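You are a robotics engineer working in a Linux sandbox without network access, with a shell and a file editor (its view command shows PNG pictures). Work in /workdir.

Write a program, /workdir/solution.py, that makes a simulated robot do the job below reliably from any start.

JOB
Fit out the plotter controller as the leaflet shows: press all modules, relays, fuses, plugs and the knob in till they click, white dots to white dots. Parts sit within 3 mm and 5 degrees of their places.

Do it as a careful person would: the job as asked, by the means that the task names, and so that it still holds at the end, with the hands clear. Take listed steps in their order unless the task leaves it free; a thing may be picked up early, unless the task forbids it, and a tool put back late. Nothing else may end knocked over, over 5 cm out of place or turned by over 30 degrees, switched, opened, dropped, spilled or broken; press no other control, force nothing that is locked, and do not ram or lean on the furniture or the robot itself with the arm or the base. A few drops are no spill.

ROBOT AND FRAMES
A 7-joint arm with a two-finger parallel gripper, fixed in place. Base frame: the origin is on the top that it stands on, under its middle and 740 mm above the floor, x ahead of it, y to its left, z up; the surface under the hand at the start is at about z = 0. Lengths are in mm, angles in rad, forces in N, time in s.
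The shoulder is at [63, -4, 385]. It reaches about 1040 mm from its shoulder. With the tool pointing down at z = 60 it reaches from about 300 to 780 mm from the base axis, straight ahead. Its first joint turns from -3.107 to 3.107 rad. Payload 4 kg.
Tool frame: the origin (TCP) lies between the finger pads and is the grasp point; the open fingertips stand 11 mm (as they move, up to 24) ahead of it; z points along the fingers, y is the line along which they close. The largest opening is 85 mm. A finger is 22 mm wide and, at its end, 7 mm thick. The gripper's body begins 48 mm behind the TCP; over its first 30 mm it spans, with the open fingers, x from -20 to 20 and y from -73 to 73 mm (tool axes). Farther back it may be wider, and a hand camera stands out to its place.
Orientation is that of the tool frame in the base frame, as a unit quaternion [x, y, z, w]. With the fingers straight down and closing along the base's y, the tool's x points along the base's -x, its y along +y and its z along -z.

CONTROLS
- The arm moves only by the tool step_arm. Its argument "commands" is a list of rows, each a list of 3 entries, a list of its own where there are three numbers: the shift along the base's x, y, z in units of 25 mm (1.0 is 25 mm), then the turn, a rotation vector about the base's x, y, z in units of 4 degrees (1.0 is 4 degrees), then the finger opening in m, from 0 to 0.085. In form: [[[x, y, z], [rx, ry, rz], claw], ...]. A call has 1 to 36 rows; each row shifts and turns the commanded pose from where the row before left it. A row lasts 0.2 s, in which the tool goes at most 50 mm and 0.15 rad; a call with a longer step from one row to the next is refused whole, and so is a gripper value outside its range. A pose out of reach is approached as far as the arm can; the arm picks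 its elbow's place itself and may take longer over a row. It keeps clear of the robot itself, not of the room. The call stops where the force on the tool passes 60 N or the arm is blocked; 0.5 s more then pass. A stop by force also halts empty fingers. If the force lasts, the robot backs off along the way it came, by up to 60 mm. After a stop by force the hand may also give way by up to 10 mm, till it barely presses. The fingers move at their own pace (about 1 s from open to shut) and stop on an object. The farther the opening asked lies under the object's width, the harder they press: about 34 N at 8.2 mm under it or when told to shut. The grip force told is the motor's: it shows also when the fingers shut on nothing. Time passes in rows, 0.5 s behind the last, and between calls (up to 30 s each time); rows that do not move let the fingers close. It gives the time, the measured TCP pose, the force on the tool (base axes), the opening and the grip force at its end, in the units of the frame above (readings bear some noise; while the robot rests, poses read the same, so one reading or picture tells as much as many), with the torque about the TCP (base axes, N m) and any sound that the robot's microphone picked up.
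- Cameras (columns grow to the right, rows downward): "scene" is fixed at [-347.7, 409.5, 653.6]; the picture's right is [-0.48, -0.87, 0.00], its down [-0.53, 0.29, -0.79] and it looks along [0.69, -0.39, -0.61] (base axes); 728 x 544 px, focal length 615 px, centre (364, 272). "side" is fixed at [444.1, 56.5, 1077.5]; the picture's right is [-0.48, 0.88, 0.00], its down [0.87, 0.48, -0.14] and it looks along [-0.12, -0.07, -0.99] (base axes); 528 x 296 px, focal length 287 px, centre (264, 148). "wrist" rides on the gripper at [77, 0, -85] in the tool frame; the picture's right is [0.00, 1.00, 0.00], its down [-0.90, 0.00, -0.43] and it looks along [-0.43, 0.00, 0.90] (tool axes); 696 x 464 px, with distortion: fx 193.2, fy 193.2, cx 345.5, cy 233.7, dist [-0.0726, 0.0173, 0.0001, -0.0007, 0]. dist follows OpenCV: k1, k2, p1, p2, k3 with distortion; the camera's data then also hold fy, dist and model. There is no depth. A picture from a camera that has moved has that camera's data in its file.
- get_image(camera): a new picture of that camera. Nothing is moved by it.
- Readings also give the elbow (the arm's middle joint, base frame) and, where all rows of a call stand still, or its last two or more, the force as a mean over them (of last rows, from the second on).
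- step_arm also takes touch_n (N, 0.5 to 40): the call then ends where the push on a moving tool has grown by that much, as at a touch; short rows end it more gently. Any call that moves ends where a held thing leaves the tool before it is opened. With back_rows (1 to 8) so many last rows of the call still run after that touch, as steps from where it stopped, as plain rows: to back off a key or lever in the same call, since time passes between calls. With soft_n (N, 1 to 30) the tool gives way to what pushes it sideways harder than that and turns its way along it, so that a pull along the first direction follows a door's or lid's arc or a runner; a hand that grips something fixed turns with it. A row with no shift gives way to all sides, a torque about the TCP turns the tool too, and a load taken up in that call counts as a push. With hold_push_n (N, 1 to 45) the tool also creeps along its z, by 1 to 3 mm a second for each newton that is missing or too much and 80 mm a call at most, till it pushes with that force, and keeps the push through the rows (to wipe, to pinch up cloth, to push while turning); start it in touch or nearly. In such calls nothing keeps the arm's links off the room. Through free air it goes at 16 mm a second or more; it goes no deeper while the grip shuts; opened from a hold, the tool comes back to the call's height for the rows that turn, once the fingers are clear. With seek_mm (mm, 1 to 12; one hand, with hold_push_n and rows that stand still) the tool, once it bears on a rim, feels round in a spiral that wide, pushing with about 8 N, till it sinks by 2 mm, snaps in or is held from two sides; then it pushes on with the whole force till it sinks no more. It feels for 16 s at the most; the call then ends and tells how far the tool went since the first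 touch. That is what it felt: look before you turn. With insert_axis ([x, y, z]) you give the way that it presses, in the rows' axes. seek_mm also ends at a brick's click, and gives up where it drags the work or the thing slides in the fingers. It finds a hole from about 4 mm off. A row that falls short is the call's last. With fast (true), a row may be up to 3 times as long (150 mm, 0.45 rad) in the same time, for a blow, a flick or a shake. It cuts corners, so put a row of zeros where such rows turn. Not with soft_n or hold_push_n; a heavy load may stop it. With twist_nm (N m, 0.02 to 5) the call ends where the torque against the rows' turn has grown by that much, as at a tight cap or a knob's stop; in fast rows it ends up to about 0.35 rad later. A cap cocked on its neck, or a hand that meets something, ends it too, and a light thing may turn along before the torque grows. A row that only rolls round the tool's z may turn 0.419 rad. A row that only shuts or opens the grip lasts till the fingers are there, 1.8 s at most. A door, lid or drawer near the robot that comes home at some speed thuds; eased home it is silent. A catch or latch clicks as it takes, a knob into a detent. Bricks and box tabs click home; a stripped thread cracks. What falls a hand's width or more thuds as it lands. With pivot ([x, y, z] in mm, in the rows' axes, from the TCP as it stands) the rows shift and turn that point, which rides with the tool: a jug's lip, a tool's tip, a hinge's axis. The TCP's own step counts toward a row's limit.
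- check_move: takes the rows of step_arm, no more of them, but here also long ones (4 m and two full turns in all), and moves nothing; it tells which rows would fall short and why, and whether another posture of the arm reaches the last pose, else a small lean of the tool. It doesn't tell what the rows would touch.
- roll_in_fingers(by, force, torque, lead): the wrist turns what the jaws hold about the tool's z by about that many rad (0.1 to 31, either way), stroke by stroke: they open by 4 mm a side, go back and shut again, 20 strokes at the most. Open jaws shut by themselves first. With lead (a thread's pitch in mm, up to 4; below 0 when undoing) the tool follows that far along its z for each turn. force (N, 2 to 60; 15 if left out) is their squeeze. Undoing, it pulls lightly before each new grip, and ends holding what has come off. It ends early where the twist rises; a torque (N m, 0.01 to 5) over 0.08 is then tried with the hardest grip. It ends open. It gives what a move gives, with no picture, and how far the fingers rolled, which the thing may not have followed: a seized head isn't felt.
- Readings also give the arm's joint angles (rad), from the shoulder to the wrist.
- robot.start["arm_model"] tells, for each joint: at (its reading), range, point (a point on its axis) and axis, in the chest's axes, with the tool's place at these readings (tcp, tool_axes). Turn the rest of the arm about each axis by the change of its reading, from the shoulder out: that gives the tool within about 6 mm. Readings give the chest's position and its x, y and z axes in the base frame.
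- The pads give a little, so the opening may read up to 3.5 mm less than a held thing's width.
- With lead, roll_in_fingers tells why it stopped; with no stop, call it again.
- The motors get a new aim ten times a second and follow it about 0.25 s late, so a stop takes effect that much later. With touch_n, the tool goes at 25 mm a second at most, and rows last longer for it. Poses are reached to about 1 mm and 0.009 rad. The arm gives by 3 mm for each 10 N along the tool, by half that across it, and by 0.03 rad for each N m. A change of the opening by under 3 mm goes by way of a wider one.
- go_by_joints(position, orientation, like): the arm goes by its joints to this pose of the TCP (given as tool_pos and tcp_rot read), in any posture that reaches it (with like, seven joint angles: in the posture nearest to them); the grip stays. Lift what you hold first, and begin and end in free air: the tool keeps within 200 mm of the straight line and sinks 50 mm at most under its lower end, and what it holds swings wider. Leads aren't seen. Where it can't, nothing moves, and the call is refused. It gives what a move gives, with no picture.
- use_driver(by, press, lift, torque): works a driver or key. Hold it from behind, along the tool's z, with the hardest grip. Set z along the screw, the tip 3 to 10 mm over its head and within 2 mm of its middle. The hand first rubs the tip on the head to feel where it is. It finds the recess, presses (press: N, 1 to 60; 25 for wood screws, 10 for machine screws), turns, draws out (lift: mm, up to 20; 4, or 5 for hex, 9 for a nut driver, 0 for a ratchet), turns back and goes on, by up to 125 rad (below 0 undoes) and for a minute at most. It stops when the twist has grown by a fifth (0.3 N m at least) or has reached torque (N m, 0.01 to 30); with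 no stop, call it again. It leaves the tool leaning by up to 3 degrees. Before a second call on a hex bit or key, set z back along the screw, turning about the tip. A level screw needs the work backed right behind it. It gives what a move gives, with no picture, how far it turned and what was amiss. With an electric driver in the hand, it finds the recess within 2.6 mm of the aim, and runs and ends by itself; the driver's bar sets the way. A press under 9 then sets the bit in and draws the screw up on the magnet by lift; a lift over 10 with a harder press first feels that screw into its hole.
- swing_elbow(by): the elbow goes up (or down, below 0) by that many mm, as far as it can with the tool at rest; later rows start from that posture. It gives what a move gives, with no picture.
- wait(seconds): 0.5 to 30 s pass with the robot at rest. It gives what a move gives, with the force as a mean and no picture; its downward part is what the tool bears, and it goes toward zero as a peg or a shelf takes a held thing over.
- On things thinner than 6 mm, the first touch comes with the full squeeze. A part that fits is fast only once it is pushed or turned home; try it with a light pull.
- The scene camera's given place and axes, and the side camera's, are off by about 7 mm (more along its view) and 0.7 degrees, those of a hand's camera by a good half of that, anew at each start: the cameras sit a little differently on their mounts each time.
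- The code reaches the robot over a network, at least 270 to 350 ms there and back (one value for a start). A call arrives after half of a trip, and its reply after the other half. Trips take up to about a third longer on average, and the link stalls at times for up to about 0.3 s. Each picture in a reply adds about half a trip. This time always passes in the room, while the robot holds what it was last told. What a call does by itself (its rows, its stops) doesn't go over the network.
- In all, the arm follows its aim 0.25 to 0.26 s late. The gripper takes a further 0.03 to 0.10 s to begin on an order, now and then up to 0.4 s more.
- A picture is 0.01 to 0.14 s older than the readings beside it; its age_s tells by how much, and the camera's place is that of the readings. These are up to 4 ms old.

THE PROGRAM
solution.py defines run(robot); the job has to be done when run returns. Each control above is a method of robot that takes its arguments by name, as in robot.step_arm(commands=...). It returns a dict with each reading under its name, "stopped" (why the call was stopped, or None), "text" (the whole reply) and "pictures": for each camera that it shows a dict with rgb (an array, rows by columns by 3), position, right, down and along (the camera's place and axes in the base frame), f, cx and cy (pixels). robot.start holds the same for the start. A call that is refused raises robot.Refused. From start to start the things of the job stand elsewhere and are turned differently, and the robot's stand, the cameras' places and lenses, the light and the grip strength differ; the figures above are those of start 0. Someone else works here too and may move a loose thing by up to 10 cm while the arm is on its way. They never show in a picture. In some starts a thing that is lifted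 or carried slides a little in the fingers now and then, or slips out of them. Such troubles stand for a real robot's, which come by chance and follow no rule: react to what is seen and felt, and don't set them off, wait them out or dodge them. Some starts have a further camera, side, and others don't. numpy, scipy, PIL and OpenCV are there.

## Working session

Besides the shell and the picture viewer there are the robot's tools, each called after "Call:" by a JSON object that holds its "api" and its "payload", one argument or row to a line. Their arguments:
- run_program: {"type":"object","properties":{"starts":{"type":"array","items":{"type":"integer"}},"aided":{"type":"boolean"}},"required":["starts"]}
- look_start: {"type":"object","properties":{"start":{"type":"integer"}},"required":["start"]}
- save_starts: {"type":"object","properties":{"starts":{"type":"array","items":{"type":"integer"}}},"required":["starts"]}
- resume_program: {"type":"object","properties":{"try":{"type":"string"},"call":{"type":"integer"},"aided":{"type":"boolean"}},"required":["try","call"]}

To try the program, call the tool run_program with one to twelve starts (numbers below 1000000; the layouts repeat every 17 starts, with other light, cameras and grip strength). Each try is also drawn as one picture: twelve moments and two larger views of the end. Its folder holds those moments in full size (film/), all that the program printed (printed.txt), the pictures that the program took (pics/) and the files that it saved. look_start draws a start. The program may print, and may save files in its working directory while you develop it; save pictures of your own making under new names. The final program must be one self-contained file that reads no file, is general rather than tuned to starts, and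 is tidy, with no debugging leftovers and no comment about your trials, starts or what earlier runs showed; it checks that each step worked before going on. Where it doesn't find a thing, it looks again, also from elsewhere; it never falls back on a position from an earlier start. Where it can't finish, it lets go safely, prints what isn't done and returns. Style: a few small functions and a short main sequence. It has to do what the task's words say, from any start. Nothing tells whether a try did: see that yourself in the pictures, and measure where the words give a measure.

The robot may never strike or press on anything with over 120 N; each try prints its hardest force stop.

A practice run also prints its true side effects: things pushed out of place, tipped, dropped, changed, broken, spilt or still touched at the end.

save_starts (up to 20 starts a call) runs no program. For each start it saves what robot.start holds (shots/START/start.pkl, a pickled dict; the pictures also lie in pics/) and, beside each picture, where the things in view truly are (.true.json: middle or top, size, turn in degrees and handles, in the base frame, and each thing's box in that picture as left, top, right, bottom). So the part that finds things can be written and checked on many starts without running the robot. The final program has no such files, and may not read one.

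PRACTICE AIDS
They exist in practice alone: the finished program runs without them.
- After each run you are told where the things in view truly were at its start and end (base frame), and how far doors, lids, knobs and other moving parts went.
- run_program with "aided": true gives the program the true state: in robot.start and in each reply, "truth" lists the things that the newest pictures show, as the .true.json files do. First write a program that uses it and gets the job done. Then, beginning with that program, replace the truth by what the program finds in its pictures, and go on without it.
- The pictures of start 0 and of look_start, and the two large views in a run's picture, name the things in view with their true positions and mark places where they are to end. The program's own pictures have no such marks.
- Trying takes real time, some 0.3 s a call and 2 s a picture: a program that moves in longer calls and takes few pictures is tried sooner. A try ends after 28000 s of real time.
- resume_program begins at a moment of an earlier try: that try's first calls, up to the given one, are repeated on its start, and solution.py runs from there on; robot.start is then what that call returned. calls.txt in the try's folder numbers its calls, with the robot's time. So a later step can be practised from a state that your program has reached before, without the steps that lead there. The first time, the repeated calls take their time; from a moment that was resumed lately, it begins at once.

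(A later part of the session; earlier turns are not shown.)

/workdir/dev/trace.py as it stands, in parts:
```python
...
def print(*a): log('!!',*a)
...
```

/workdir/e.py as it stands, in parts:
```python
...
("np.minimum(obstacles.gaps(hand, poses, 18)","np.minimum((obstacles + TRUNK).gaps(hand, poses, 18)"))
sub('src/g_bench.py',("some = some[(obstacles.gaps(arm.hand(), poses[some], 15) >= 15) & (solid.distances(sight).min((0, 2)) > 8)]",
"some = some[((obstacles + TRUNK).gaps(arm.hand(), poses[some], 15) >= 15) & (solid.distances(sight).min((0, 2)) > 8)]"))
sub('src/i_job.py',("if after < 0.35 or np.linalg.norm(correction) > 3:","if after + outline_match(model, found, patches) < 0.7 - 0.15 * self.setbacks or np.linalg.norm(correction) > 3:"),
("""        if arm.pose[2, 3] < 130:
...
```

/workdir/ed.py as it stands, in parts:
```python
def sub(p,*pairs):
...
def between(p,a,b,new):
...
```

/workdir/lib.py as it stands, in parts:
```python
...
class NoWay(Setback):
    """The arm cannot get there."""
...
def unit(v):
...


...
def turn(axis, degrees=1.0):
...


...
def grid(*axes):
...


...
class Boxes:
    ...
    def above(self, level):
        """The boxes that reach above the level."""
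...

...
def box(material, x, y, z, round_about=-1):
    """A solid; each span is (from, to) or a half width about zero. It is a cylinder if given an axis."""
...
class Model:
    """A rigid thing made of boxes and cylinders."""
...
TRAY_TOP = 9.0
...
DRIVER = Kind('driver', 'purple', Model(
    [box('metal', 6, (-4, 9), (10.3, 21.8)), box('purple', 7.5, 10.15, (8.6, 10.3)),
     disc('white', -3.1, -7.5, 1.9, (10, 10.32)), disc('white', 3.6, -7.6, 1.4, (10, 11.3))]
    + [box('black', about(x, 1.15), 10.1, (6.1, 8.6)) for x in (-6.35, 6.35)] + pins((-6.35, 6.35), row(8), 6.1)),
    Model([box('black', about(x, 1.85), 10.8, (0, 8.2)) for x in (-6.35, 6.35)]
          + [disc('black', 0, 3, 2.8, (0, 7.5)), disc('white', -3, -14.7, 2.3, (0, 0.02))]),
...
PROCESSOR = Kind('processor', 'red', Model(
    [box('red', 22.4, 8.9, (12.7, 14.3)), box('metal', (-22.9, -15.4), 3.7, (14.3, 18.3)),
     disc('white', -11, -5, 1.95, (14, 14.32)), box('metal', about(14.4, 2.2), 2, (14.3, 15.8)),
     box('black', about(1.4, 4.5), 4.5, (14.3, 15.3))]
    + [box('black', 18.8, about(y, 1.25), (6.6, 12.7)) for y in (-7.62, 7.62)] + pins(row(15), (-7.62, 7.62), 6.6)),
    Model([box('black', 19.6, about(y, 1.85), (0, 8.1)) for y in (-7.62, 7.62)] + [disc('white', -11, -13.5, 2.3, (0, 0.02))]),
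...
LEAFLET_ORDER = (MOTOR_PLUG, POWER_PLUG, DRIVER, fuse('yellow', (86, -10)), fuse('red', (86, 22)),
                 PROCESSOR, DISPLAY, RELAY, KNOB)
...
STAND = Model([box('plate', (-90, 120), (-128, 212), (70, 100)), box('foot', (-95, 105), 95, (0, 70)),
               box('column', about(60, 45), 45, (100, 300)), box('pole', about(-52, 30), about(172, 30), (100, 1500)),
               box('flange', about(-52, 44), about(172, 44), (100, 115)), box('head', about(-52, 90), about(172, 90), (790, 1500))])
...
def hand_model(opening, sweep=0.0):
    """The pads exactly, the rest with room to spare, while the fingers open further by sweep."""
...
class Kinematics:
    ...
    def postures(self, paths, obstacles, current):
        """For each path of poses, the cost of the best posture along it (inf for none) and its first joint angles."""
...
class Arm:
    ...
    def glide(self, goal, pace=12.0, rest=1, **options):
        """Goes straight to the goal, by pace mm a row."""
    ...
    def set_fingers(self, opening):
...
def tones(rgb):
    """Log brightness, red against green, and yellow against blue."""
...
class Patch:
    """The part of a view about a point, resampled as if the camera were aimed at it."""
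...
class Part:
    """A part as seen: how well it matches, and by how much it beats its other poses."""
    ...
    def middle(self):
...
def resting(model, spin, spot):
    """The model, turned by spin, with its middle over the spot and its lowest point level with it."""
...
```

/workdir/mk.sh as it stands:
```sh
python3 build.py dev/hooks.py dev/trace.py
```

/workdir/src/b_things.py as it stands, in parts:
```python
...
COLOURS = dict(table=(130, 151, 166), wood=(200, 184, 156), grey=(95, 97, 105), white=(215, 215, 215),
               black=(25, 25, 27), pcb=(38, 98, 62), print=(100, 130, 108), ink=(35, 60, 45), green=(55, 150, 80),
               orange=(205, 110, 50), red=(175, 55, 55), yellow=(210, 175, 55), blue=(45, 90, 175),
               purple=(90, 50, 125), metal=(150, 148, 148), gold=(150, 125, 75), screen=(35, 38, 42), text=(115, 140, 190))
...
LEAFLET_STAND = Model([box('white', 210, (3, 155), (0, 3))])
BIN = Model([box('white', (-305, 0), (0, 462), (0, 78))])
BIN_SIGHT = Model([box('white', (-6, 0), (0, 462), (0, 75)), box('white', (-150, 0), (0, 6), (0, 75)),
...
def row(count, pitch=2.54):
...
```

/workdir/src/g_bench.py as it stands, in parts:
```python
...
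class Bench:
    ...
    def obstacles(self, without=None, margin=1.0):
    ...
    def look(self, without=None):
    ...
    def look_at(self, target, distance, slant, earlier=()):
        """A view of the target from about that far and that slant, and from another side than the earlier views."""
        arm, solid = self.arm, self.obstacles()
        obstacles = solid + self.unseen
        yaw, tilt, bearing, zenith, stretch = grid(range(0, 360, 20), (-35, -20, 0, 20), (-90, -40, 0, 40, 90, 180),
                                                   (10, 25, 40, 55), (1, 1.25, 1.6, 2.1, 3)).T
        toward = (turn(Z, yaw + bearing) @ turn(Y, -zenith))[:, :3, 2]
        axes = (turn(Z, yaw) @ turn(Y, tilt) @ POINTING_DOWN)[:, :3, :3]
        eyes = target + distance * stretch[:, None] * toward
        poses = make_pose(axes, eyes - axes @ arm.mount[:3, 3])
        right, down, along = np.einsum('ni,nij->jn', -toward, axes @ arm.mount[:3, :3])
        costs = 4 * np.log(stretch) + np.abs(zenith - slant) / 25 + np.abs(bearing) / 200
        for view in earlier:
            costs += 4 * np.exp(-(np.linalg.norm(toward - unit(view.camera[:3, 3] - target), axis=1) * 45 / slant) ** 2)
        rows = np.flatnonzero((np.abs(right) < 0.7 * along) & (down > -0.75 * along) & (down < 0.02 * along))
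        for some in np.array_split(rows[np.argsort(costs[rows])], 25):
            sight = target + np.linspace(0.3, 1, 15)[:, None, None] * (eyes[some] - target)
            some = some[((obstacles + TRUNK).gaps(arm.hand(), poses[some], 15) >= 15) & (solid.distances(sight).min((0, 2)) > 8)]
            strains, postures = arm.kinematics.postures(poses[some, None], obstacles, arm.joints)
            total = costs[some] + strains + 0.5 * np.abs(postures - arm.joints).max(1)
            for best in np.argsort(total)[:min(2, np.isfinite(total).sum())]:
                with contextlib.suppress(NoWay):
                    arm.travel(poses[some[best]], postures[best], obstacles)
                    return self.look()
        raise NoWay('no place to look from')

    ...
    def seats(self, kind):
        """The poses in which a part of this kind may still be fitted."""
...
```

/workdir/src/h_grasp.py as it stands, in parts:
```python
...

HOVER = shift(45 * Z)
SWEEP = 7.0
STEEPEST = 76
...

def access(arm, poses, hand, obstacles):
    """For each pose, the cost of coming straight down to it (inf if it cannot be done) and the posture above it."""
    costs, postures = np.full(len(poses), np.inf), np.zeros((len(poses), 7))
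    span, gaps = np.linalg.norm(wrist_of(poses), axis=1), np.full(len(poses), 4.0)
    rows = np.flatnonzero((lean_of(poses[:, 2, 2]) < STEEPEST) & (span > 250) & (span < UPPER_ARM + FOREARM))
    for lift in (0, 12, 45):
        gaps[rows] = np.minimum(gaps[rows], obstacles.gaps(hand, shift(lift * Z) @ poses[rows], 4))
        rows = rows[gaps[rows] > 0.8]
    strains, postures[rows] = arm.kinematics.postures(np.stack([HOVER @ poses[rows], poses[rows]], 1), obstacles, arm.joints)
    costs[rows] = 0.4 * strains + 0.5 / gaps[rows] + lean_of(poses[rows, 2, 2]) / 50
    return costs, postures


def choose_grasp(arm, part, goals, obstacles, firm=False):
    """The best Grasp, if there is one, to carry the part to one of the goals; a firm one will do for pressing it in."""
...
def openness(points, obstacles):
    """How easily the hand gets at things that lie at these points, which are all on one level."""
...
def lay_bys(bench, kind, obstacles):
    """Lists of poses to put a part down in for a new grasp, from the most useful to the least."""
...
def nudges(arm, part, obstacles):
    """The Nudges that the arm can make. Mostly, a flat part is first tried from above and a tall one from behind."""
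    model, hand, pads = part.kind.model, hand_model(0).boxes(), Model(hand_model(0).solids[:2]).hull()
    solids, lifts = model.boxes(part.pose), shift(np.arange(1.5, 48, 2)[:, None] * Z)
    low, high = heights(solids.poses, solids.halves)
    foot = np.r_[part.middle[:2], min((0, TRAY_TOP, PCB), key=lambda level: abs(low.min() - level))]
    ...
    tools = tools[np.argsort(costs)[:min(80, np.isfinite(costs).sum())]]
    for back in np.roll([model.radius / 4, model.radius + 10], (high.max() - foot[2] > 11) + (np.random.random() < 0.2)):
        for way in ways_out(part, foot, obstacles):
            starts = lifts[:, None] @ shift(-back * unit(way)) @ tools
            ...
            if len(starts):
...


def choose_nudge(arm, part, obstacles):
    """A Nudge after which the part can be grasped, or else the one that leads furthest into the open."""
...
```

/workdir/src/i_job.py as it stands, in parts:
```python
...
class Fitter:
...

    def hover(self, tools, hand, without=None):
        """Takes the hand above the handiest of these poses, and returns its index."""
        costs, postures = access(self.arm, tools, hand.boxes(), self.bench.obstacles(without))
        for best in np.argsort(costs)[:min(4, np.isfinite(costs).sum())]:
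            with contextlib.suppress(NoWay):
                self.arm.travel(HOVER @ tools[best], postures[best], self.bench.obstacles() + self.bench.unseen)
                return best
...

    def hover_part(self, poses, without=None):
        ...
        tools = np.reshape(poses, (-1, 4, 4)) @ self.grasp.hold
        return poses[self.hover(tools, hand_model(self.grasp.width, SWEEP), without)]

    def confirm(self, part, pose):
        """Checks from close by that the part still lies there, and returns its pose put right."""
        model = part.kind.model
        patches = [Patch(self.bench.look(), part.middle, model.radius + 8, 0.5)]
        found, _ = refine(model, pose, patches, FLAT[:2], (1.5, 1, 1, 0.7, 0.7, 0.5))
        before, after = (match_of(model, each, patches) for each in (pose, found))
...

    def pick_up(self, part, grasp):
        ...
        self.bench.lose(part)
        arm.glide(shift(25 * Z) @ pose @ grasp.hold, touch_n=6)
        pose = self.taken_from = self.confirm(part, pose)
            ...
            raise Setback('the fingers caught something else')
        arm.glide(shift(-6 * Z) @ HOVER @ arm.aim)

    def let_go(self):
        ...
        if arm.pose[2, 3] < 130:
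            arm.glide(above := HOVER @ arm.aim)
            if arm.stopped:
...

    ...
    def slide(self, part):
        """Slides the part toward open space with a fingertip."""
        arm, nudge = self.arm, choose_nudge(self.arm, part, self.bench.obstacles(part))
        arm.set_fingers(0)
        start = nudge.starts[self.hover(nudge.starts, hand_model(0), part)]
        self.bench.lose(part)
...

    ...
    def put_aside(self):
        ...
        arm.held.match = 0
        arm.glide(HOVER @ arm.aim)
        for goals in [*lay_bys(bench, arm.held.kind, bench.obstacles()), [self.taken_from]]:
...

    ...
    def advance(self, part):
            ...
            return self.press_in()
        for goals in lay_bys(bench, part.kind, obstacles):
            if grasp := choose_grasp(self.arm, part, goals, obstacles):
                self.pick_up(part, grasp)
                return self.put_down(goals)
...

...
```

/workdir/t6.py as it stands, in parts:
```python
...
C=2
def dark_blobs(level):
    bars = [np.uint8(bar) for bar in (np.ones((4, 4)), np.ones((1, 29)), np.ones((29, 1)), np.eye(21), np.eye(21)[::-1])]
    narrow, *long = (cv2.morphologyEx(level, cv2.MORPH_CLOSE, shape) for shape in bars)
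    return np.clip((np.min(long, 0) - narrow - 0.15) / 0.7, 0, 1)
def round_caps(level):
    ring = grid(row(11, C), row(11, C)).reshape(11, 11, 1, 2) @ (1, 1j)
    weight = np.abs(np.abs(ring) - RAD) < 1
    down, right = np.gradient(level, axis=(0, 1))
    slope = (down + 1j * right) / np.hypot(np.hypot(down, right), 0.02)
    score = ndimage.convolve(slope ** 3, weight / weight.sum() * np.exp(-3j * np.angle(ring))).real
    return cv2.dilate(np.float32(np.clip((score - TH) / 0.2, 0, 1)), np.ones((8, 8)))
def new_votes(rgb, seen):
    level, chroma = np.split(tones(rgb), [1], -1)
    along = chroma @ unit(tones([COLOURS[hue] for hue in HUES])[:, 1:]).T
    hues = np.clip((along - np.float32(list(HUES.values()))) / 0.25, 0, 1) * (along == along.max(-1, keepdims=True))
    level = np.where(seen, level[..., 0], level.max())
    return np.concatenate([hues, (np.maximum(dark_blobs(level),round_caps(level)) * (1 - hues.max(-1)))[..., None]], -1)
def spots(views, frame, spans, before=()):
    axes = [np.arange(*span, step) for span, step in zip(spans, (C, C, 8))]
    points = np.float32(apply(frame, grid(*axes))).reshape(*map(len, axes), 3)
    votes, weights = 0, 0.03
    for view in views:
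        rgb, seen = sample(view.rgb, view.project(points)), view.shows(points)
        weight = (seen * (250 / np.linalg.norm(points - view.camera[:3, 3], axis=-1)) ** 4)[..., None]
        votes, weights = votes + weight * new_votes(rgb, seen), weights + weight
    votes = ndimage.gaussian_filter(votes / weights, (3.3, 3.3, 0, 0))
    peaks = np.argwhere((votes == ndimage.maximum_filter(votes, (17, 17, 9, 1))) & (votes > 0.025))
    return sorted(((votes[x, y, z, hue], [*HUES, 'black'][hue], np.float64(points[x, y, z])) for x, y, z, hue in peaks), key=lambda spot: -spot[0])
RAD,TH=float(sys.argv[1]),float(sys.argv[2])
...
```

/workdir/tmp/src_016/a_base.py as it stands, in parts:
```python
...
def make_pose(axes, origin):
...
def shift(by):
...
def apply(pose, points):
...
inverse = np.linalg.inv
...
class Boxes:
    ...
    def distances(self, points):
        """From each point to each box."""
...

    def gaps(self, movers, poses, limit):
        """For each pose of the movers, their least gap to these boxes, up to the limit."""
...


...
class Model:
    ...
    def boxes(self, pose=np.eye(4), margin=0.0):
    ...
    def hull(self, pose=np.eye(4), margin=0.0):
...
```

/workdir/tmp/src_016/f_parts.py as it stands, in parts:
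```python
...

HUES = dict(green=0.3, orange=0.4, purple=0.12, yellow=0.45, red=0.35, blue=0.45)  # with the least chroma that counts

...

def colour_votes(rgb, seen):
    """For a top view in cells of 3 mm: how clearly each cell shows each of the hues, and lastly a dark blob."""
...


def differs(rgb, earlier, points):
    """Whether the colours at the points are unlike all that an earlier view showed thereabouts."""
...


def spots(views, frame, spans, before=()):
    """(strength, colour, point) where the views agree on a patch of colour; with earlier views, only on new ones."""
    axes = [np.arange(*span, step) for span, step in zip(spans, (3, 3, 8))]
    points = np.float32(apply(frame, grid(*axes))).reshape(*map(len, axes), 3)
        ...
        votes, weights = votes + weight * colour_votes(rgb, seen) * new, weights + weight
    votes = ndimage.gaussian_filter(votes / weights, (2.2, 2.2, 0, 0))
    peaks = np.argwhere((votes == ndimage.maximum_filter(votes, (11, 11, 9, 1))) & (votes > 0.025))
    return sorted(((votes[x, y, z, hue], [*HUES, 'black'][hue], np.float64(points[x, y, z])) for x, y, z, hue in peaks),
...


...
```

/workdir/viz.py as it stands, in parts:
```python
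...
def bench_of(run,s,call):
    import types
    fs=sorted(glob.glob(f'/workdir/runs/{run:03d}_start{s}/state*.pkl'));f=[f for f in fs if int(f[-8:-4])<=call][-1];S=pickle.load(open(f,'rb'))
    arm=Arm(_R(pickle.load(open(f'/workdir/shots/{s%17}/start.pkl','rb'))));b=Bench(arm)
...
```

```bash
cd /workdir; export OMP_NUM_THREADS=1 OPENBLAS_NUM_THREADS=1; rm -rf tmp/src_019; cp -r src tmp/src_019; cat ed.py; cat > p.py <<'EOF'
from ed import *
between('src/f_parts.py','def colour_votes','def differs','''def dark_blobs(level):
    """How clearly each cell lies in a dark patch that is neither thin nor long."""
    bars = np.ones((4, 4)), np.ones((1, 29)), np.ones((29, 1)), np.eye(21), np.eye(21)[::-1]
    thin, *long = (cv2.morphologyEx(level, cv2.MORPH_CLOSE, np.uint8(bar)) for bar in bars)
    return np.clip((np.min(long, 0) - thin - 0.15) / 0.7, 0, 1)


def round_caps(level):
    """How clearly each cell lies in a bright disc like the knob's cap, which is all that shows of it from above."""
    offsets = grid(row(11, CELL), row(11, CELL)).reshape(11, 11, 1, 2) @ (1, 1j)
    rim = np.abs(np.abs(offsets) - 7) < 1
    down, right = np.gradient(level, axis=(0, 1))
    slope = (down + 1j * right) / np.hypot(np.hypot(down, right), 0.02)
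    roundness = ndimage.convolve(slope ** 3, rim / rim.sum() * np.exp(-3j * np.angle(offsets))).real
    return cv2.dilate(np.float32(np.clip((roundness - 0.55) / 0.2, 0, 1)), np.ones((8, 8)))


def colour_votes(rgb, seen):
    """For top views in cells: how clearly each cell shows each of the hues, and lastly a black part."""
    level, chroma = np.split(tones(rgb), [1], -1)
    along = chroma @ unit(tones([COLOURS[hue] for hue in HUES])[:, 1:]).T
    hues = np.clip((along - np.float32(list(HUES.values()))) / 0.25, 0, 1) * (along == along.max(-1, keepdims=True))
    level = np.where(seen, level[..., 0], level.max())
    black = np.maximum(dark_blobs(level), round_caps(level)) * (1 - hues.max(-1))
    return np.concatenate([hues, black[..., None]], -1)


''')
sub('src/f_parts.py',('zip(spans, (3, 3, 8))','zip(spans, (CELL, CELL, 8))'),('(2.2, 2.2, 0, 0)','(3.3, 3.3, 0, 0)'),('(11, 11, 9, 1)','(17, 17, 9, 1)'),
 ('HUES = dict','CELL = 2\nHUES = dict'))
sub('src/b_things.py',("BIN = Model([box('white', (-305, 0), (0, 462), (0, 78))])",
"""BIN = Model([box('white', (-305, -x), (y, 462), (0, 78)) for x, y in ((0, 22), (9, 9), (22, 0))]
            + [box('contents', (-305, -45), (50, 462), (78, 140))])"""))
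EOF
python3 p.py; grep -n "def differs" -B3 src/f_parts.py; cat mt.sh; sed -n 1,200p mock.py | head -120
```

```text
def sub(p,*pairs):
    s=open(p).read()
    for a,b in pairs:
        assert a in s,(p,a)
        s=s.replace(a,b)
    open(p,'w').write(s)
def between(p,a,b,new):
    s=open(p).read();i=s.index(a);j=s.index(b,i) if b else len(s)
    open(p,'w').write(s[:i]+new+s[j:])
50-    return np.concatenate([hues, black[..., None]], -1)
51-
52-
53:def differs(rgb, earlier, points):
# usage: sh mt.sh START...   (mock test, two at a time)
export OMP_NUM_THREADS=1 OPENBLAS_NUM_THREADS=1; sh mk.sh
echo "$@" | xargs -n1 -P2 sh -c 'timeout 560 python3 mock.py $0 2>&1 | tail -7; echo "start $0 fitted $(grep -c "^++" tmp/mock$0/log.txt)"; grep "^!!" tmp/mock$0/log.txt | uniq -c | head -12'
"""offline stand-in for the robot: kinematics + flat-shaded render. usage: python3 mock.py START"""
import sys,os,pickle,runpy,json,time
import numpy as np
from scipy.spatial.transform import Rotation
import lib as L
from lib import *
NAMES={'green motor plug':0,'orange power plug':1,'purple driver module':2,'yellow blade fuse':3,'red blade fuse':4,'red processor module':5,'grey display module':6,'blue relay':7,'black menu knob':8}
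def truth_of(s):
    T={}
    for c in ['scene','wrist','side']:
        try: d=json.load(open(f'/workdir/shots/{s%17}/pics/000_{c}.true.json'))
        except FileNotFoundError: continue
        for t in d['things']: T[(t['name'],tuple(t['centre']))]=t
    return list(T.values())
BOARD2=Model(BOARD.solids+[disc('metal' if r>1 else 'gold',x,y,r,(z-1,z+.02)) for x,y,z,r in SCREWS+VIAS])
class Mock:
    class Refused(Exception): pass
    def __init__(s,n):
        s.start=pickle.load(open(f'/workdir/shots/{n}/start.pkl','rb'));s.truth=s.start['truth']=truth_of(n);s.K=Kinematics(s.start)
        s.q=np.array(s.start['joint angles']);s.P=s.K.forward(s.q[None])[0][0];s.w=85.;s.t=0;s.pic=s.start['pictures']['wrist']
        s.mount=nudged(CAMERA_MOUNT,np.random.default_rng(n).normal(size=6)*(3,3,3,.3,.3,.3));s.held=None;s.f=np.zeros(3)
        f=f'/workdir/tmp/world{n}.pkl'
        if os.path.exists(f): s.B,s.T,s.L,s.N,parts=pickle.load(open(f,'rb'));s.parts=[[LEAFLET_ORDER[k],p] for k,p in parts]
        else:
            b=[t for t in s.truth if 'board' in t['name']][0];s.B=flat_pose([*b['centre'][:2],b['yaw']]);s.L=s.B@shift(160*Y);s.T=[s.B@shift((x,-30,0)) for x in(-265,265)];s.N=s.B@shift((-440,-150,0))
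            s.parts=[[k,shift(t['centre'])@turn(Z,t['yaw'])@turn(X,t['tilt'])@shift(-k.model.middle)] for t in s.truth if t['name'] in NAMES for k in [LEAFLET_ORDER[NAMES[t['name']]]]]
        v=View(s.pic,85,CAMERA_MOUNT);s.rays=v.rays(grid(range(696),range(464)))@v.camera[:3,:3]
    def reply(s,stopped=None,text=''):
        return {'stopped':stopped,'text':text,'time':s.t,'tool_pos':s.P[:3,3].round(1).tolist(),'tcp_rot':Rotation.from_matrix(s.P[:3,:3]).as_quat().round(3).tolist(),'ft_force':s.f.round(1).tolist(),'torque':[0,0,0],'grip_width':round(s.w,1),'finger_force':34. if s.held else 0.,'joint angles':s.q.round(3).tolist(),'pictures':{}}
    def moved(s):
        if s.held: s.held[0][1]=s.P@s.held[1]
    def go_by_joints(s,position,orientation,like):
        s.t+=1+3*np.abs(s.q-like).max();s.q=np.array(like);s.P=make_pose(Rotation.from_quat(orientation).as_matrix(),position);s.moved();return s.reply()
    def wait(s,seconds): s.t+=seconds;return s.reply()
    def fingers(s,w): s.w=w
    def contact(s,**o): return None
    def step_arm(s,commands,**o):
        assert 1<=len(commands)<=36;s.t+=.8
        for d,r,w in commands:
            assert np.linalg.norm(d)<=2 and np.linalg.norm(r)*4<=8.6 and 0<=w<=.085
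            s.P=nudged(s.P,np.r_[25*np.array(d),4*np.array(r)]);s.t+=.2;s.moved();s.fingers(1000*w)
            why=s.contact(**o)
            if why: break
        s.q=s.K.pulled(s.q,s.P);e=step_between(s.K.forward(s.q[None])[0][0],s.P)
        if abs(e).max()>1: print('MOCK: out of reach',e)
        return s.reply(why)
    def get_image(s,camera):
        if camera=='scene': return s.start
        C=s.P@s.mount;rays=s.rays@C[:3,:3].T;D=np.full(len(rays),np.inf);im=np.full((len(rays),3),180.)
        hand=Model([('black',a,b) for n,a,b in hand_model(s.w).solids if n in('pad','knuckle')])
        for m,P in [(TABLE,np.eye(4)),(BOARD2,s.B),*zip(TRAYS,s.T),(LEAFLET,s.L@LEAFLET_LEAN),(BIN,s.N),(STAND,np.eye(4)),(hand,s.P)]+[(k.model,p) for k,p in s.parts]:
            c=apply(P,[m.middle])[0]-C[:3,3];d2=c@c-m.radius**2;i=np.flatnonzero(rays@c>(d2**.5 if d2>0 else -1e9))
            d,f=m.cast((C[:3,3]-P[:3,3])@P[:3,:3],rays[i]@P[:3,:3]);k=d<D[i];D[i[k]]=d[k]
            im[i[k]]=np.array([COLOURS.get(n,(40,40,42)) for n in m.materials])[f[k]//3]*(.68+.32*abs(np.array([.3,.1,.95])@P[:3,:3]))[f[k]%3,None]
        im=cv2.GaussianBlur(im.reshape(696,464,3).transpose(1,0,2),(0,0),.75)+np.random.normal(size=(464,696,3))*1.5;N=s.P@CAMERA_MOUNT;s.t+=.5
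        return {'pictures':{'wrist':dict(s.pic,rgb=np.uint8(im.clip(0,255)),position=N[:3,3],right=N[:3,0],down=N[:3,1],along=N[:3,2])}}
if __name__=='__main__':
    try: from mock2 import Mock
    except ImportError: pass
    for n in map(int,sys.argv[1:]):
        d=f'/workdir/tmp/mock{n}';os.makedirs(d,exist_ok=True);os.chdir(d);os.system('rm -f *.pkl log.txt');m=Mock(n);t=time.time()
        runpy.run_path('/workdir/solution.py')['run'](m);print(n,'robot time',round(m.t),'cpu',round(time.time()-t),getattr(m,'report',str)())
```

```bash
cd /workdir; export OMP_NUM_THREADS=1 OPENBLAS_NUM_THREADS=1; cat > p.py <<'EOF'
from ed import *
sub('src/h_grasp.py',("HOVER = shift(45 * Z)\n",""),
("def access(",'''def backed_off(poses, share=1.0):
    """The poses that the hand comes in from: above, or back along the fingers where the robot's plate overhangs."""
    covered = STAND.boxes().distances(poses[..., :3, 3] * (1, 1, 0) + 80 * Z).min(-1) < 35
    return shift(share * np.where(covered[..., None], -60 * poses[..., :3, 2], 45 * Z)) @ poses


def access('''),
("the cost of coming straight down to it (inf if it cannot be done) and the posture above it.","the cost of coming in to it (inf if it cannot be done) and the posture to start from."),
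("for lift in (0, 12, 45):","for share in (0, 0.27, 1):"),("shift(lift * Z) @ poses[rows], 4","backed_off(poses[rows], share), 4"),
("    strains, postures[rows] = arm.kinematics.postures(np.stack([HOVER @ poses[rows], poses[rows]], 1), obstacles, arm.joints)",
 "    paths = np.stack([backed_off(poses[rows]), poses[rows]], 1)\n    strains, postures[rows] = arm.kinematics.postures(paths, obstacles, arm.joints)"))
sub('src/i_job.py',("HOVER @ tools[best]","backed_off(tools[best])"),("arm.glide(shift(25 * Z) @ pose @ grasp.hold, touch_n=6)","arm.glide(backed_off(pose @ grasp.hold, 0.55), touch_n=6)"),
("arm.glide(shift(-6 * Z) @ HOVER @ arm.aim)","arm.glide(backed_off(shift(-6 * Z) @ arm.aim))"),("above := HOVER @ arm.aim","above := backed_off(arm.aim)"),("arm.glide(HOVER @ arm.aim)","arm.glide(backed_off(arm.aim))"),
('''"""Checks from close by that the part still lies there, and returns its pose put right."""
        model = part.kind.model
        patches = [Patch(self.bench.look(), part.middle, model.radius + 8, 0.5)]
''','''"""Checks from close by, unless it is hidden, that the part still lies there, and returns its pose put right."""
        model, view = part.kind.model, self.bench.look()
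        if not self.bench.obstacles().above(50).leave_sight(part.middle, view.camera[None, :3, 3])[0]:
            return pose
        patches = [Patch(view, part.middle, model.radius + 8, 0.5)]
'''))
sub('src/a_base.py',("    def gaps(self, movers",'''    def leave_sight(self, target, eyes):
        """For each eye, whether the boxes leave it a free view of the target."""
        return self.distances(target + np.linspace(0.3, 1, 15)[:, None, None] * (eyes - target)).min((0, 2)) > 8

    def gaps(self, movers'''))
sub('src/g_bench.py',("            sight = target + np.linspace(0.3, 1, 15)[:, None, None] * (eyes[some] - target)\n",""),("(solid.distances(sight).min((0, 2)) > 8)","solid.leave_sight(target, eyes[some])"))
EOF
python3 p.py; grep -n HOVER src/*.py dev/hooks.py dev/trace.py; sh mk.sh
cat > mc.py <<'EOF'
"""Monte Carlo: a part moved by someone; can the planner get at it?"""
from viz import *
SRC={0:(19,34),1:(16,1),2:(19,19),3:(19,20),4:(19,38),5:(19,22),6:(19,23),7:(16,7),8:(19,8),9:(14,9),10:(19,27),11:(19,28),12:(19,12),13:(16,13),14:(19,14),15:(16,15),16:(19,16)}
def first_bench(l):
    run,s=SRC[l];fs=sorted(glob.glob(f'runs/{run:03d}_start{s}/state*.pkl'));return bench_of(run,s,int(fs[1][-8:-4]))
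def stage(b,p):
    k=LEAFLET_ORDER.index(p.kind)
    for kind in LEAFLET_ORDER[:k]:
        b.loose=[q for q in b.loose if q.kind is not kind]
        while b.seats(kind): b.fitted.append(Part(kind,b.seats(kind)[0]))
def solve(b,p,rng,n=7):
    out=[]
    for i in range(n):
        ob=b.obstacles(p)
        if choose_grasp(b.arm,p,b.seats(p.kind),ob,True): return True,out+['fit']
        for goals in lay_bys(b,p.kind,ob):
            if choose_grasp(b.arm,p,goals,ob): return True,out+['move']
        try: nd=choose_nudge(b.arm,p,b.obstacles(p))
        except NoWay: return False,out+['NOWAY']
        out.append(tuple(nd.stroke[:2].round().astype(int).tolist()));p.pose=nd.outcome.pose
    return False,out
def case(seed):
    rng=np.random.default_rng(seed);np.random.seed(seed);l=seed%17;b=first_bench(l)
    p=b.loose[rng.integers(len(b.loose))];ob=b.obstacles(p,0)
    for _ in range(100):
        a=rng.uniform(0,6.283);q=p.middle*(1,1,0)+rng.uniform(40,100)*np.array([np.cos(a),np.sin(a),0])
        f=apply(inverse(b.frame),[q])[0]
        if f[1]<-530: continue
        for z in (0,TRAY_TOP):
            P=resting(p.kind.model,make_pose(p.pose[:3,:3],0*X),q+z*Z)
            if ob.above(z+.5).gaps(p.kind.model.hull(),P[None],3)[0]>2 and ob.distances(q+(z-1)*Z).min()<0:
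                p.pose=P;stage(b,p);return b,p,rng
    return None,None,None
if __name__=='__main__':
  for seed in eval(sys.argv[1]):
    b,p,rng=case(seed)
    if b is None: continue
    m=p.middle;t=time.time();ok,o=solve(b,p,rng)
    print('ok ' if ok else 'BAD',seed,seed%17,p.kind.name,m.round(),apply(inverse(b.frame),[m])[0,:2].round(),o,round(time.time()-t),flush=True)
EOF
(timeout 500 python3 mc.py 'range(0,1200,2)' > tmp/o0 & timeout 500 python3 mc.py 'range(1,1200,2)' > tmp/o1; wait); cat tmp/o0 tmp/o1 | wc -l; grep -h '(' tmp/o0 tmp/o1 | grep -c ^ok; grep -h BAD tmp/o0 tmp/o1
```

```text
1200
64
BAD 4 4 driver [ 853. -542.   11.] [  9. 117.] ['NOWAY'] 5
BAD 242 4 driver [ 859. -502.   11.] [ 4. 77.] ['NOWAY'] 4
BAD 582 4 driver [ 796. -535.   11.] [ 67. 112.] ['NOWAY'] 4
BAD 718 4 driver [ 805. -480.   11.] [59. 56.] ['NOWAY'] 4
BAD 1000 14 relay [ 85. 111.  11.] [ 706. -349.] ['NOWAY'] 7
BAD 131 12 driver [ 793. -276.   16.] [  70. -160.] [(-3, -12), (1, 13), (-1, -13), (1, 13), (-1, -13), (0, 13), (3, -12)] 30
```

```bash
cd /workdir; export OMP_NUM_THREADS=1 OPENBLAS_NUM_THREADS=1; cat > t10.py <<'EOF'
from mc import *
rng=np.random.default_rng(0)
for s,kind in((27,PROCESSOR),(12,DRIVER)):
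    b=bench_of(19,s,99999);p=[p for p in b.loose if p.kind is kind][0];print(p.middle,solve(b,p,rng),flush=True)
for l in range(17):
    for i in range(len(first_bench(l).loose)):
        b=first_bench(l);p=b.loose[i];stage(b,p);m=p.middle;up=p.pose[2,:3];ok,o=solve(b,p,rng)
        if len(o)>1 or not ok: print(l,p.kind.name,m.round(),up.round(1),ok,o,flush=True)
EOF
timeout 560 python3 t10.py
```

```text
[119.45 187.91  18.15] (True, ['move'])
[ 860.42 -120.18    7.46] (True, [(-24, -28), 'move'])
2 red fuse [381. 264.   7.] [-0.   0.9 -0.4] True [(65, 17), 'move']
2 yellow fuse [355.  76.  11.] [-0.  1.  0.] True [(-47, -47), 'move']
3 red fuse [ 114. -170.   11.] [-0.  1.  0.] True [(-37, -102), 'move']
4 red fuse [ 129. -397.    2.] [-0.  1.  0.] True [(-136, 0), 'move']
5 yellow fuse [186. -94.   2.] [0. 1. 0.] True [(107, 107), 'move']
9 yellow fuse [184. 285.   2.] [0. 1. 0.] True [(-43, 119), 'move']
9 red fuse [358. 154.  11.] [-0.  1.  0.] True [(18, -103), 'move']
12 red fuse [ 321. -236.    2.] [0. 1. 0.] True [(26, 149), 'move']
12 driver [ 851. -234.    7.] [-1.   0.  -0.1] True [(-14, 156), (-151, 41), 'move']
13 driver [546. 758.  11.] [ 0. -0.  1.] True [(-22, 47), 'move']
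14 red fuse [532. 115.   2.] [-0.  1. -0.] True [(-23, 10), 'move']
16 yellow fuse [ 491. -306.    2.] [-0.  1.  0.] True [(-97, 0), 'move']
```

```bash
cd /workdir; export OMP_NUM_THREADS=1 OPENBLAS_NUM_THREADS=1; cat > t11.py <<'EOF'
from mc import *
for seed in eval(sys.argv[1]):
    rng=np.random.default_rng(seed);np.random.seed(seed)
    b=bench_of(19,12,99999);p=[p for p in b.loose if p.kind is DRIVER][0];ob=b.obstacles(p,0)
    while True:
        q=np.array([rng.uniform(835,870),rng.uniform(-260,-110),0]);yaw=rng.uniform(0,360)
        P=resting(p.kind.model,turn(Z,yaw)@turn(Y,98),q)
        if ob.above(.5).gaps(p.kind.model.boxes(),P[None],3)[0]>-2: break
    p.pose=P;t=time.time();print(seed,q.round(),round(yaw),solve(b,p,rng),round(time.time()-t),flush=True)
EOF
(timeout 500 python3 t11.py 'range(0,40,2)' > tmp/o0 & timeout 500 python3 t11.py 'range(1,40,2)' > tmp/o1; wait); cat tmp/o0 tmp/o1
```

```text
0 [ 857. -220.    0.] 15 (False, ['NOWAY']) 6
2 [ 844. -215.    0.] 293 (True, [(0, 157), 'move']) 3
4 [ 838. -169.    0.] 136 (True, [(0, 157), 'move']) 3
6 [ 854. -209.    0.] 133 (False, ['NOWAY']) 4
8 [ 846. -112.    0.] 115 (True, ['move']) 0
10 [ 840. -183.    0.] 49 (True, [(0, 154), 'move']) 2
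12 [ 844. -118.    0.] 68 (True, [(-142, 52), 'move']) 10
14 [ 855. -148.    0.] 23 (True, [(0, 79), 'move']) 6
16 [ 855. -195.    0.] 34 (False, ['NOWAY']) 5
18 [ 849. -152.    0.] 101 (True, [(-64, 137), 'move']) 8
20 [ 845. -191.    0.] 44 (True, [(0, 154), 'move']) 3
22 [ 848. -230.    0.] 32 (True, [(0, 157), 'move']) 4
24 [ 847. -199.    0.] 207 (True, ['move']) 0
26 [ 852. -225.    0.] 24 (True, [(-13, 150), 'move']) 5
28 [ 865. -127.    0.] 276 (False, ['NOWAY']) 4
30 [ 843. -196.    0.] 33 (True, [(0, 157), 'move']) 3
32 [ 841. -174.    0.] 136 (True, [(0, 157), 'move']) 3
34 [ 835. -129.    0.] 87 (True, [(-13, 150), (-154, -27), 'move']) 20
36 [ 841. -200.    0.] 322 (True, [(0, 157), 'move']) 3
38 [ 852. -223.    0.] 259 (False, [(0, 16), (0, 16), (0, 16), (0, 16), (0, 16), (0, 16), (-64, 137)]) 36
1 [ 853. -117.    0.] 52 (True, [(-142, 52), 'move']) 11
3 [ 838. -224.    0.] 288 (True, [(0, 106), 'move']) 3
5 [ 845. -252.    0.] 138 (True, [(0, 157), 'move']) 3
7 [ 857. -125.    0.] 279 (True, [(-137, 64), 'move']) 4
9 [ 865. -122.    0.] 10 (True, [(-28, -2), 'move']) 5
11 [ 839. -185.    0.] 217 (True, [(0, 157), 'move']) 4
13 [ 844. -248.    0.] 341 (True, ['move']) 0
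15 [ 859. -138.    0.] 124 (False, ['NOWAY']) 5
17 [ 848. -228.    0.] 139 (True, [(0, -88), 'move']) 7
19 [ 850. -121.    0.] 99 (True, [(-142, 52), 'move']) 9
21 [ 838. -165.    0.] 353 (True, ['move']) 0
23 [ 839. -162.    0.] 307 (True, [(0, 157), 'move']) 4
25 [ 841. -260.    0.] 78 (True, [(0, 157), (-146, 39), 'move']) 22
27 [ 846. -120.    0.] 284 (True, [(-142, 52), 'move']) 9
29 [ 837. -184.    0.] 187 (True, ['move']) 1
31 [ 852. -158.    0.] 14 (True, ['move']) 0
33 [ 851. -175.    0.] 327 (True, [(-39, 146), 'move']) 5
35 [ 847. -191.    0.] 337 (True, [(-14, 156), 'move']) 3
37 [ 839. -133.    0.] 252 (True, [(-76, 131), 'move']) 10
39 [ 853. -179.    0.] 49 (True, [(-39, 146), 'move']) 4
```

```bash
cd /workdir; export OMP_NUM_THREADS=1 OPENBLAS_NUM_THREADS=1; cat > p.py <<'EOF'
from ed import *
sub('src/h_grasp.py',("""    for back in np.roll([model.radius / 4, model.radius + 10], (high.max() - foot[2] > 11) + (np.random.random() < 0.2)):
""","""    backs = np.roll([model.radius / 4, model.radius + 10], (high.max() - foot[2] > 11) + (np.random.random() < 0.2))
    for back in (*backs, -model.radius / 3):
"""))
sub('src/i_job.py',("self.bench.obstacles(part))\n        arm.set_fingers(0)\n        start = nudge.starts[self.hover(nudge.starts, hand_model(0), part)]",
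"obstacles)\n        arm.set_fingers(0)\n        start = nudge.starts[self.hover(nudge.starts, hand_model(0), obstacles)]"),
("        arm, nudge = self.arm, choose_nudge","        obstacles = self.bench.obstacles(part, 0.3 ** self.setbacks)\n        arm, nudge = self.arm, choose_nudge"),
("def hover(self, tools, hand, without=None):","def hover(self, tools, hand, obstacles):"),("hand.boxes(), self.bench.obstacles(without))","hand.boxes(), obstacles)"),
("SWEEP), without)]","SWEEP), self.bench.obstacles(without))]"))
sub('mc.py',("    out=[]\n","    out=[];sb=0\n"),("choose_nudge(b.arm,p,b.obstacles(p))","choose_nudge(b.arm,p,b.obstacles(p,.3**sb))"),("except NoWay: return False,out+['NOWAY']","except NoWay:\n            sb+=1;out.append('NOWAY')\n            if sb>2: return False,out\n            continue"))
EOF
python3 p.py; sh mk.sh
(timeout 500 python3 t11.py '(0,6,16,38)' > tmp/o0 & (timeout 300 python3 t11.py '(28,15)'; timeout 200 python3 mc.py '(4,242,582,718,1000,131)' )> tmp/o1; wait); cat tmp/o0 tmp/o1
```

```text
0 [ 857. -220.    0.] 15 (True, ['NOWAY', 'NOWAY', (-38, 144), 'move']) 19
6 [ 854. -209.    0.] 133 (True, ['NOWAY', (-14, 156), 'move']) 8
16 [ 855. -195.    0.] 34 (True, ['NOWAY', (-39, 146), 'move']) 11
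38 [ 852. -223.    0.] 259 (False, [(0, 16), (0, 13), (0, 16), (0, 16), (0, 16), (0, 13), (0, 16)]) 75
28 [ 865. -127.    0.] 276 (True, ['NOWAY', (-129, 74), 'move']) 17
15 [ 859. -138.    0.] 124 (True, ['NOWAY', (-135, 63), 'move']) 14
BAD 4 4 driver [ 853. -542.   11.] [  9. 117.] ['NOWAY', 'NOWAY', 'NOWAY'] 17
BAD 242 4 driver [ 859. -502.   11.] [ 4. 77.] ['NOWAY', 'NOWAY', 'NOWAY'] 18
BAD 582 4 driver [ 796. -535.   11.] [ 67. 112.] ['NOWAY', 'NOWAY', 'NOWAY'] 17
BAD 718 4 driver [ 805. -480.   11.] [59. 56.] ['NOWAY', 'NOWAY', 'NOWAY'] 18
BAD 1000 14 relay [ 85. 111.  11.] [ 706. -349.] ['NOWAY', 'NOWAY', 'NOWAY'] 25
BAD 131 12 driver [ 793. -276.   16.] [  70. -160.] [(-3, -12), (1, 13), (-1, -13), (1, 13), (-1, -13), (0, 13), (0, -13)] 47
```

```bash
cd /workdir; export OMP_NUM_THREADS=1 OPENBLAS_NUM_THREADS=1; cat > p.py <<'EOF'
from ed import *
between('src/h_grasp.py',"    first = None\n",None,'''    others = []
    for nudge in nudges(arm, part, obstacles):
        if choose_grasp(arm, nudge.outcome, [nudge.outcome.pose], obstacles):
            return nudge
        others.append(nudge)
    if not others:
        raise NoWay(f'no way to get at the {part.kind.name}')
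    ends = np.array([(*nudge.outcome.middle[:2], nudge.floor) for nudge in others])
    return others[np.argmax(openness(ends, obstacles) + np.linspace(10, 0, len(others)))]
''')
EOF
python3 p.py; sh mk.sh
(timeout 500 python3 t11.py '(38,34,25)' > tmp/o0 & (timeout 200 python3 mc.py '(131,)' )> tmp/o1; wait); cat tmp/o0 tmp/o1; for s in 14 16; do grep -n -B22 -A3 'did not click' runs/019_start$s/log.txt | cut -c1-210; done;  grep -n -B12 -A8 'slipped out' runs/019_start28/log.txt | cut -c1-210; grep -n -B9 'fingers missed' runs/019_start34/log.txt | cut -c1-200
```

```text
38 [ 852. -223.    0.] 259 (True, [(-26, 149), (-156, 14), 'move']) 16
34 [ 835. -129.    0.] 87 (True, [(-13, 150), (-153, -13), 'move']) 32
25 [ 841. -260.    0.] 78 (True, [(0, 157), (-142, 52), 'move']) 29
BAD 131 12 driver [ 793. -276.   16.] [  70. -160.] [(-3, -12), (1, 13), (-1, -13), (1, 13), (-1, -13), (0, 13), (0, -13)] 49
679-    #513 shot 99 pick processor
680-  confirm [-0.04  0.03]
681-    #514 step t1223/1553 d [  0.37   0.01 -23.84] g25.3 {'touch_n': 6} -> [267.6, 760.0, 44.0] F [0.29, -0.24, -0.15] w 25.7 0.1
682-    #515 step t1224/1554 d [-0.26 -0.59 -0.14] g25.3  -> [266.9, 759.5, 44.9] F [-0.2, -0.2, 0.1] w 25.7 0.1
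683-    #516 step t1225/1555 d [ 0.16 -0.29 -0.68] g25.3  -> [266.8, 759.4, 43.5] F [-0.1, 0.3, -0.4] w 25.7 0.0
684-    #517 step t1227/1556 d [0. 0. 0.] g0.0  -> [266.8, 759.5, 43.9] F [-0.06, -0.04, 0.18] w 18.0 40.7
685-    #518 step t1228/1558 d [0. 0. 6.] g0.0  -> [266.6, 758.3, 50.9] F [-0.08, -0.14, -0.26] w 18.0 40.9
686-    #519 step t1230/1562 d [ 0.  0. 39.] g0.0  -> [268.4, 758.1, 87.9] F [0.3, 0.8, 0.1] w 18.0 41.3
687-  held [-3.17  0.   31.6 ]
688->> press processor
689-    #520 go_b t1234/1566 dq 0.01 q [ 1.42  1.26 -0.01  0.64  0.33  1.42  1.01]  -> [255.9, 626.7, 120.0] F [-0.4, 0.0, 0.1] w 18.0 40.1
690-    #521 go_b t1237/1569 dq 0.01 q [ 1.29  1.25 -0.01  0.81  0.14  1.59  0.24]  -> [243.0, 494.9, 101.3] F [-0.5, -0.5, -0.3] w 18.0 41.2
691-    #522 shot 100 press processor
692-  marks 8 [-0.16  0.27 -0.12]
693-    #523 step t1240/1575 d [ -0.03  -0.01 -35.27] g0.0 {'touch_n': 8} -> [243.1, 496.4, 66.0] F [-0.19, 0.06, -0.2] w 18.0 41.0
694-    #524 step t1241/1578 d [-0.08 -0.9   0.02] g0.0  -> [242.7, 495.0, 66.3] F [-0.4, 0.7, 0.2] w 18.0 40.5
695-    #525 step t1246/1591 d [  0.    0.  -18.2] g0.0 {'touch_n': 20} -> [242.7, 496.7, 57.7] F [-0.4, -0.4, 2.3] w 18.0 41.1 stopped in row 20: the force on the tool changed by as much as was asked; the comm
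696-      SLID [-1.8  0.2 -2.6] 11
697-    #526 step t1248/1594 d [0. 0. 4.] g0.0  -> [242.7, 496.6, 61.3] F [0.1, 0.1, 0.5] w 18.0 40.6
698-      SLID [-1.4  0.2 -2.1] 11
699-    #527 step t1265/1646 d [0. 0. 0.] g0.0 {'hold_push_n': 22, 'seek_mm': 4, 'insert_axis': [0, 0, -1]} -> [242.6, 493.2, 57.2] F [-0.76, 0.34, 8.18] w 18.0 41.0 the tool went since the first touch: [-0.2, 
700-      SLID [-1.9 -0.3 -2.7] 13
701:!! the processor did not click
702-    #528 step t1267/1650 d [ 0.  0. 45.] g0.0  -> [238.6, 488.6, 97.3] F [-0.1, 0.1, -0.3] w 18.0 41.3
703-      SLID [-2.4 -0.1 -3.2] 12
704->> put
766-  confirm [-0.04  0.01]
767-    #579 step t1524/2001 d [  0.33  -0.08 -25.07] g25.3 {'touch_n': 6} -> [674.8, 278.6, 41.3] F [-0.11, 0.28, -0.15] w 25.6 0.2
768-    #580 step t1525/2002 d [ 0.2  -0.35  0.08] g25.3  -> [675.6, 277.4, 41.7] F [0.2, 0.2, 0.3] w 25.6 0.0
769-    #581 step t1526/2003 d [-0.28  0.37 -0.16] g25.3  -> [675.0, 277.8, 40.9] F [-0.7, 0.2, 0.5] w 25.6 0.1
770-    #582 step t1528/2003 d [0.08 0.13 0.32] g25.3  -> [675.5, 278.5, 41.1] F [0.5, -0.3, -0.3] w 25.6 0.1
771-    #583 step t1529/2005 d [0. 0. 0.] g0.0  -> [675.4, 278.7, 41.6] F [-0.12, 0.01, 0.15] w 17.8 27.9
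772-    #584 step t1531/2006 d [0. 0. 6.] g0.0  -> [675.8, 278.6, 47.2] F [0.05, -0.26, -0.12] w 17.8 27.9
773-    #585 step t1533/2008 d [ 0.  0. 39.] g0.0  -> [676.1, 277.4, 87.0] F [-1.1, 0.1, 0.3] w 17.8 27.6
774-  held [ 0.27  0.   23.45]
775->> press processor
776-    #586 go_b t1539/2017 dq 0.01 q [ 0.26  0.85  0.01  1.67 -0.01  0.62  0.53]  -> [543.7, 129.7, 99.0] F [-0.4, 1.5, 0.1] w 17.8 27.9
777-    #587 shot 139 press processor
778-  marks 7 [-0.08 -0.22  0.23]
779-    #588 step t1543/2025 d [ -0.05  -0.15 -35.3 ] g0.0 {'touch_n': 8} -> [543.7, 129.5, 63.0] F [0.29, 0.14, 0.24] w 17.8 28.2
780-    #589 step t1544/2028 d [-0.03  0.03  0.42] g0.0  -> [543.9, 129.6, 64.4] F [0.6, -0.1, -0.4] w 17.8 27.5
781-    #590 step t1545/2031 d [-0.15 -0.03 -0.42] g0.0  -> [543.5, 128.5, 63.2] F [-0.1, -0.6, -0.1] w 17.8 27.5
782-    #591 step t1546/2034 d [0.09 0.63 0.3 ] g0.0  -> [543.0, 130.0, 64.1] F [0.4, 0.8, 0.1] w 17.8 27.2
783-    #592 step t1548/2038 d [ 0.39 -0.27 -0.24] g0.0  -> [543.9, 129.3, 64.1] F [-0.4, 0.7, 0.0] w 17.8 27.8
784-    #593 step t1552/2050 d [  0.    0.  -18.2] g0.0 {'touch_n': 20} -> [544.1, 129.2, 59.1] F [-0.2, -0.7, 0.8] w 17.8 28.1 stopped in row 15: the force on the tool changed by as much as was asked; the comm
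785-    #594 step t1553/2053 d [0. 0. 4.] g0.0  -> [544.6, 129.6, 63.8] F [-0.4, -0.1, 0.6] w 17.8 28.0
786-    #595 step t1560/2077 d [0. 0. 0.] g0.0 {'hold_push_n': 22, 'seek_mm': 4, 'insert_axis': [0, 0, -1]} -> [542.9, 130.2, 59.8] F [-1.61, -1.57, 7.58] w 17.8 27.3 the tool went since the first touch: [-1.7,
787-    #596 step t1563/2085 d [ 0.  0. -9.] g0.0 {'touch_n': 14} -> [542.9, 130.2, 59.4] F [-0.5, -0.7, 0.8] w 17.8 27.6 stopped in row 9: the force on the tool changed by as much as was asked; the commanded p
788:!! the processor did not click
789-    #597 step t1565/2090 d [ 0.  0. 45.] g0.0  -> [543.0, 129.8, 105.3] F [-0.4, -0.7, 0.1] w 17.8 27.7
790->> put
791-    #598 go_b t1567/2092 dq 0.01 q [ 0.45  1.   -0.01  1.33  0.01  0.81  0.58]  -> [582.1, 259.9, 86.1] F [-0.2, 0.0, 0.2] w 17.8 28.2
465-    #356 step t950/1358 d [ -0.  -0. -20.] g19.5 {'touch_n': 6} -> [330.7, -87.9, 69.0] F [0.1, 0.1, 0.4] w 19.4 0.0
466-    #357 shot 101 pick power plug
467-  confirm [0.05 0.06]
468-    #358 step t953/1360 d [  0.27   0.22 -25.06] g19.5 {'touch_n': 6} -> [328.7, -87.6, 43.5] F [-0.15, 0.07, -0.37] w 19.4 0.1
469-    #359 step t954/1361 d [ 1.36 -0.05  0.27] g19.5  -> [330.0, -87.7, 43.7] F [0.4, -0.9, 0.3] w 19.4 0.0
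470-    #360 step t955/1362 d [0.58 0.01 0.15] g19.5  -> [330.8, -87.7, 43.7] F [0.4, 0.0, 0.0] w 19.4 0.0
471-    #361 step t957/1363 d [0. 0. 0.] g0.0  -> [330.8, -87.7, 43.6] F [-0.15, 0.01, 0.06] w 12.2 25.0
472-    #362 step t959/1364 d [0. 0. 6.] g0.0  -> [332.4, -86.4, 49.5] F [0.13, -0.02, -0.18] w 12.2 24.7
473-    #363 step t961/1366 d [ 0.  0. 39.] g0.0  -> [334.0, -86.0, 89.8] F [-0.4, 0.6, 0.5] w 12.2 24.7
474-  held [ 0.16 -0.01 23.59]
475->> press power plug
476-    #364 go_b t969/1372 dq 0.18 q [ 0.59  0.76 -0.04  1.9   0.07  0.48  2.4 ]  -> [416.1, 253.0, 101.0] F [0.0, -0.2, 0.7] w 0.0 19.8 stopped: the held thing left the tool; the commanded pose is now the mea
477:!! the power plug slipped out of the fingers
478-    #365 step t970/1373 d [ 0.  0. 45.] g0.0  -> [416.3, 252.3, 146.5] F [0.1, -0.3, 0.2] w 0.0 20.5
479-    #366 step t973/1375 d [0. 0. 0.] g85.0  -> [416.3, 252.2, 147.1] F [-0.02, 0.06, -0.06] w 85.2 0.1
480->> near [416.1 253.  101. ]
481-    #367 go_b t975/1376 dq 0.02 q [ 0.51  0.82  0.02  1.57 -0.02  0.75  2.65]  -> [516.6, 252.7, 131.2] F [-0.4, -0.2, -0.3] w 85.2 0.0
482-    #368 shot 102 near [416.1 253.  101. ]
483-    #369 go_b t977/1379 dq 0.02 q [ 0.66  0.79 -0.02  1.64  0.02  0.71  2.45]  -> [455.9, 313.1, 131.6] F [0.6, 0.9, 0.9] w 85.2 0.1
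484-    #370 shot 103 near [416.1 253.  101. ]
485-    #371 go_b t980/1381 dq 0.07 q [ 0.5   0.67 -0.05  1.96  0.07  0.51  2.54]  -> [416.1, 212.4, 132.0] F [1.1, 0.8, 0.3] w 85.2 0.0
664-  confirm [0.08 0.03]
665-    #505 step t1206/1559 d [  0.34   0.74 -24.5 ] g26.3 {'touch_n': 6} -> [567.9, -6.2, 37.0] F [0.42, -0.02, -0.28] w 25.8 0.1
666-    #506 step t1207/1559 d [ 0.44 -0.64 -0.  ] g26.3  -> [568.1, -7.5, 37.1] F [-1.0, 0.7, 0.4] w 25.8 0.0
667-    #507 step t1208/1560 d [ 0.32  0.14 -0.06] g26.3  -> [568.7, -6.8, 37.3] F [-0.1, -0.1, 0.8] w 25.8 0.0
668-    #508 step t1209/1561 d [-0.04 -0.28 -0.18] g26.3  -> [569.6, -7.4, 36.8] F [0.5, -0.7, -0.6] w 25.8 0.1
669-    #509 step t1211/1565 d [-0.58  0.08  0.12] g26.3  -> [568.5, -6.6, 38.1] F [-0.6, 0.0, 0.1] w 25.8 0.1
670-    #510 step t1212/1566 d [ 0.08 -0.4  -0.66] g26.3  -> [569.1, -7.9, 36.6] F [0.4, 0.4, -0.4] w 25.8 0.1
671-    #511 step t1213/1567 d [-0.28  0.38  0.24] g26.3  -> [568.8, -7.5, 37.2] F [-0.2, -0.6, 0.8] w 25.8 0.0
672-    #512 step t1215/1568 d [0. 0. 0.] g0.0  -> [569.2, -8.3, 38.3] F [-0.3, -0.92, 2.29] w 0.0 17.5
673:!! the fingers missed the red fuse
```

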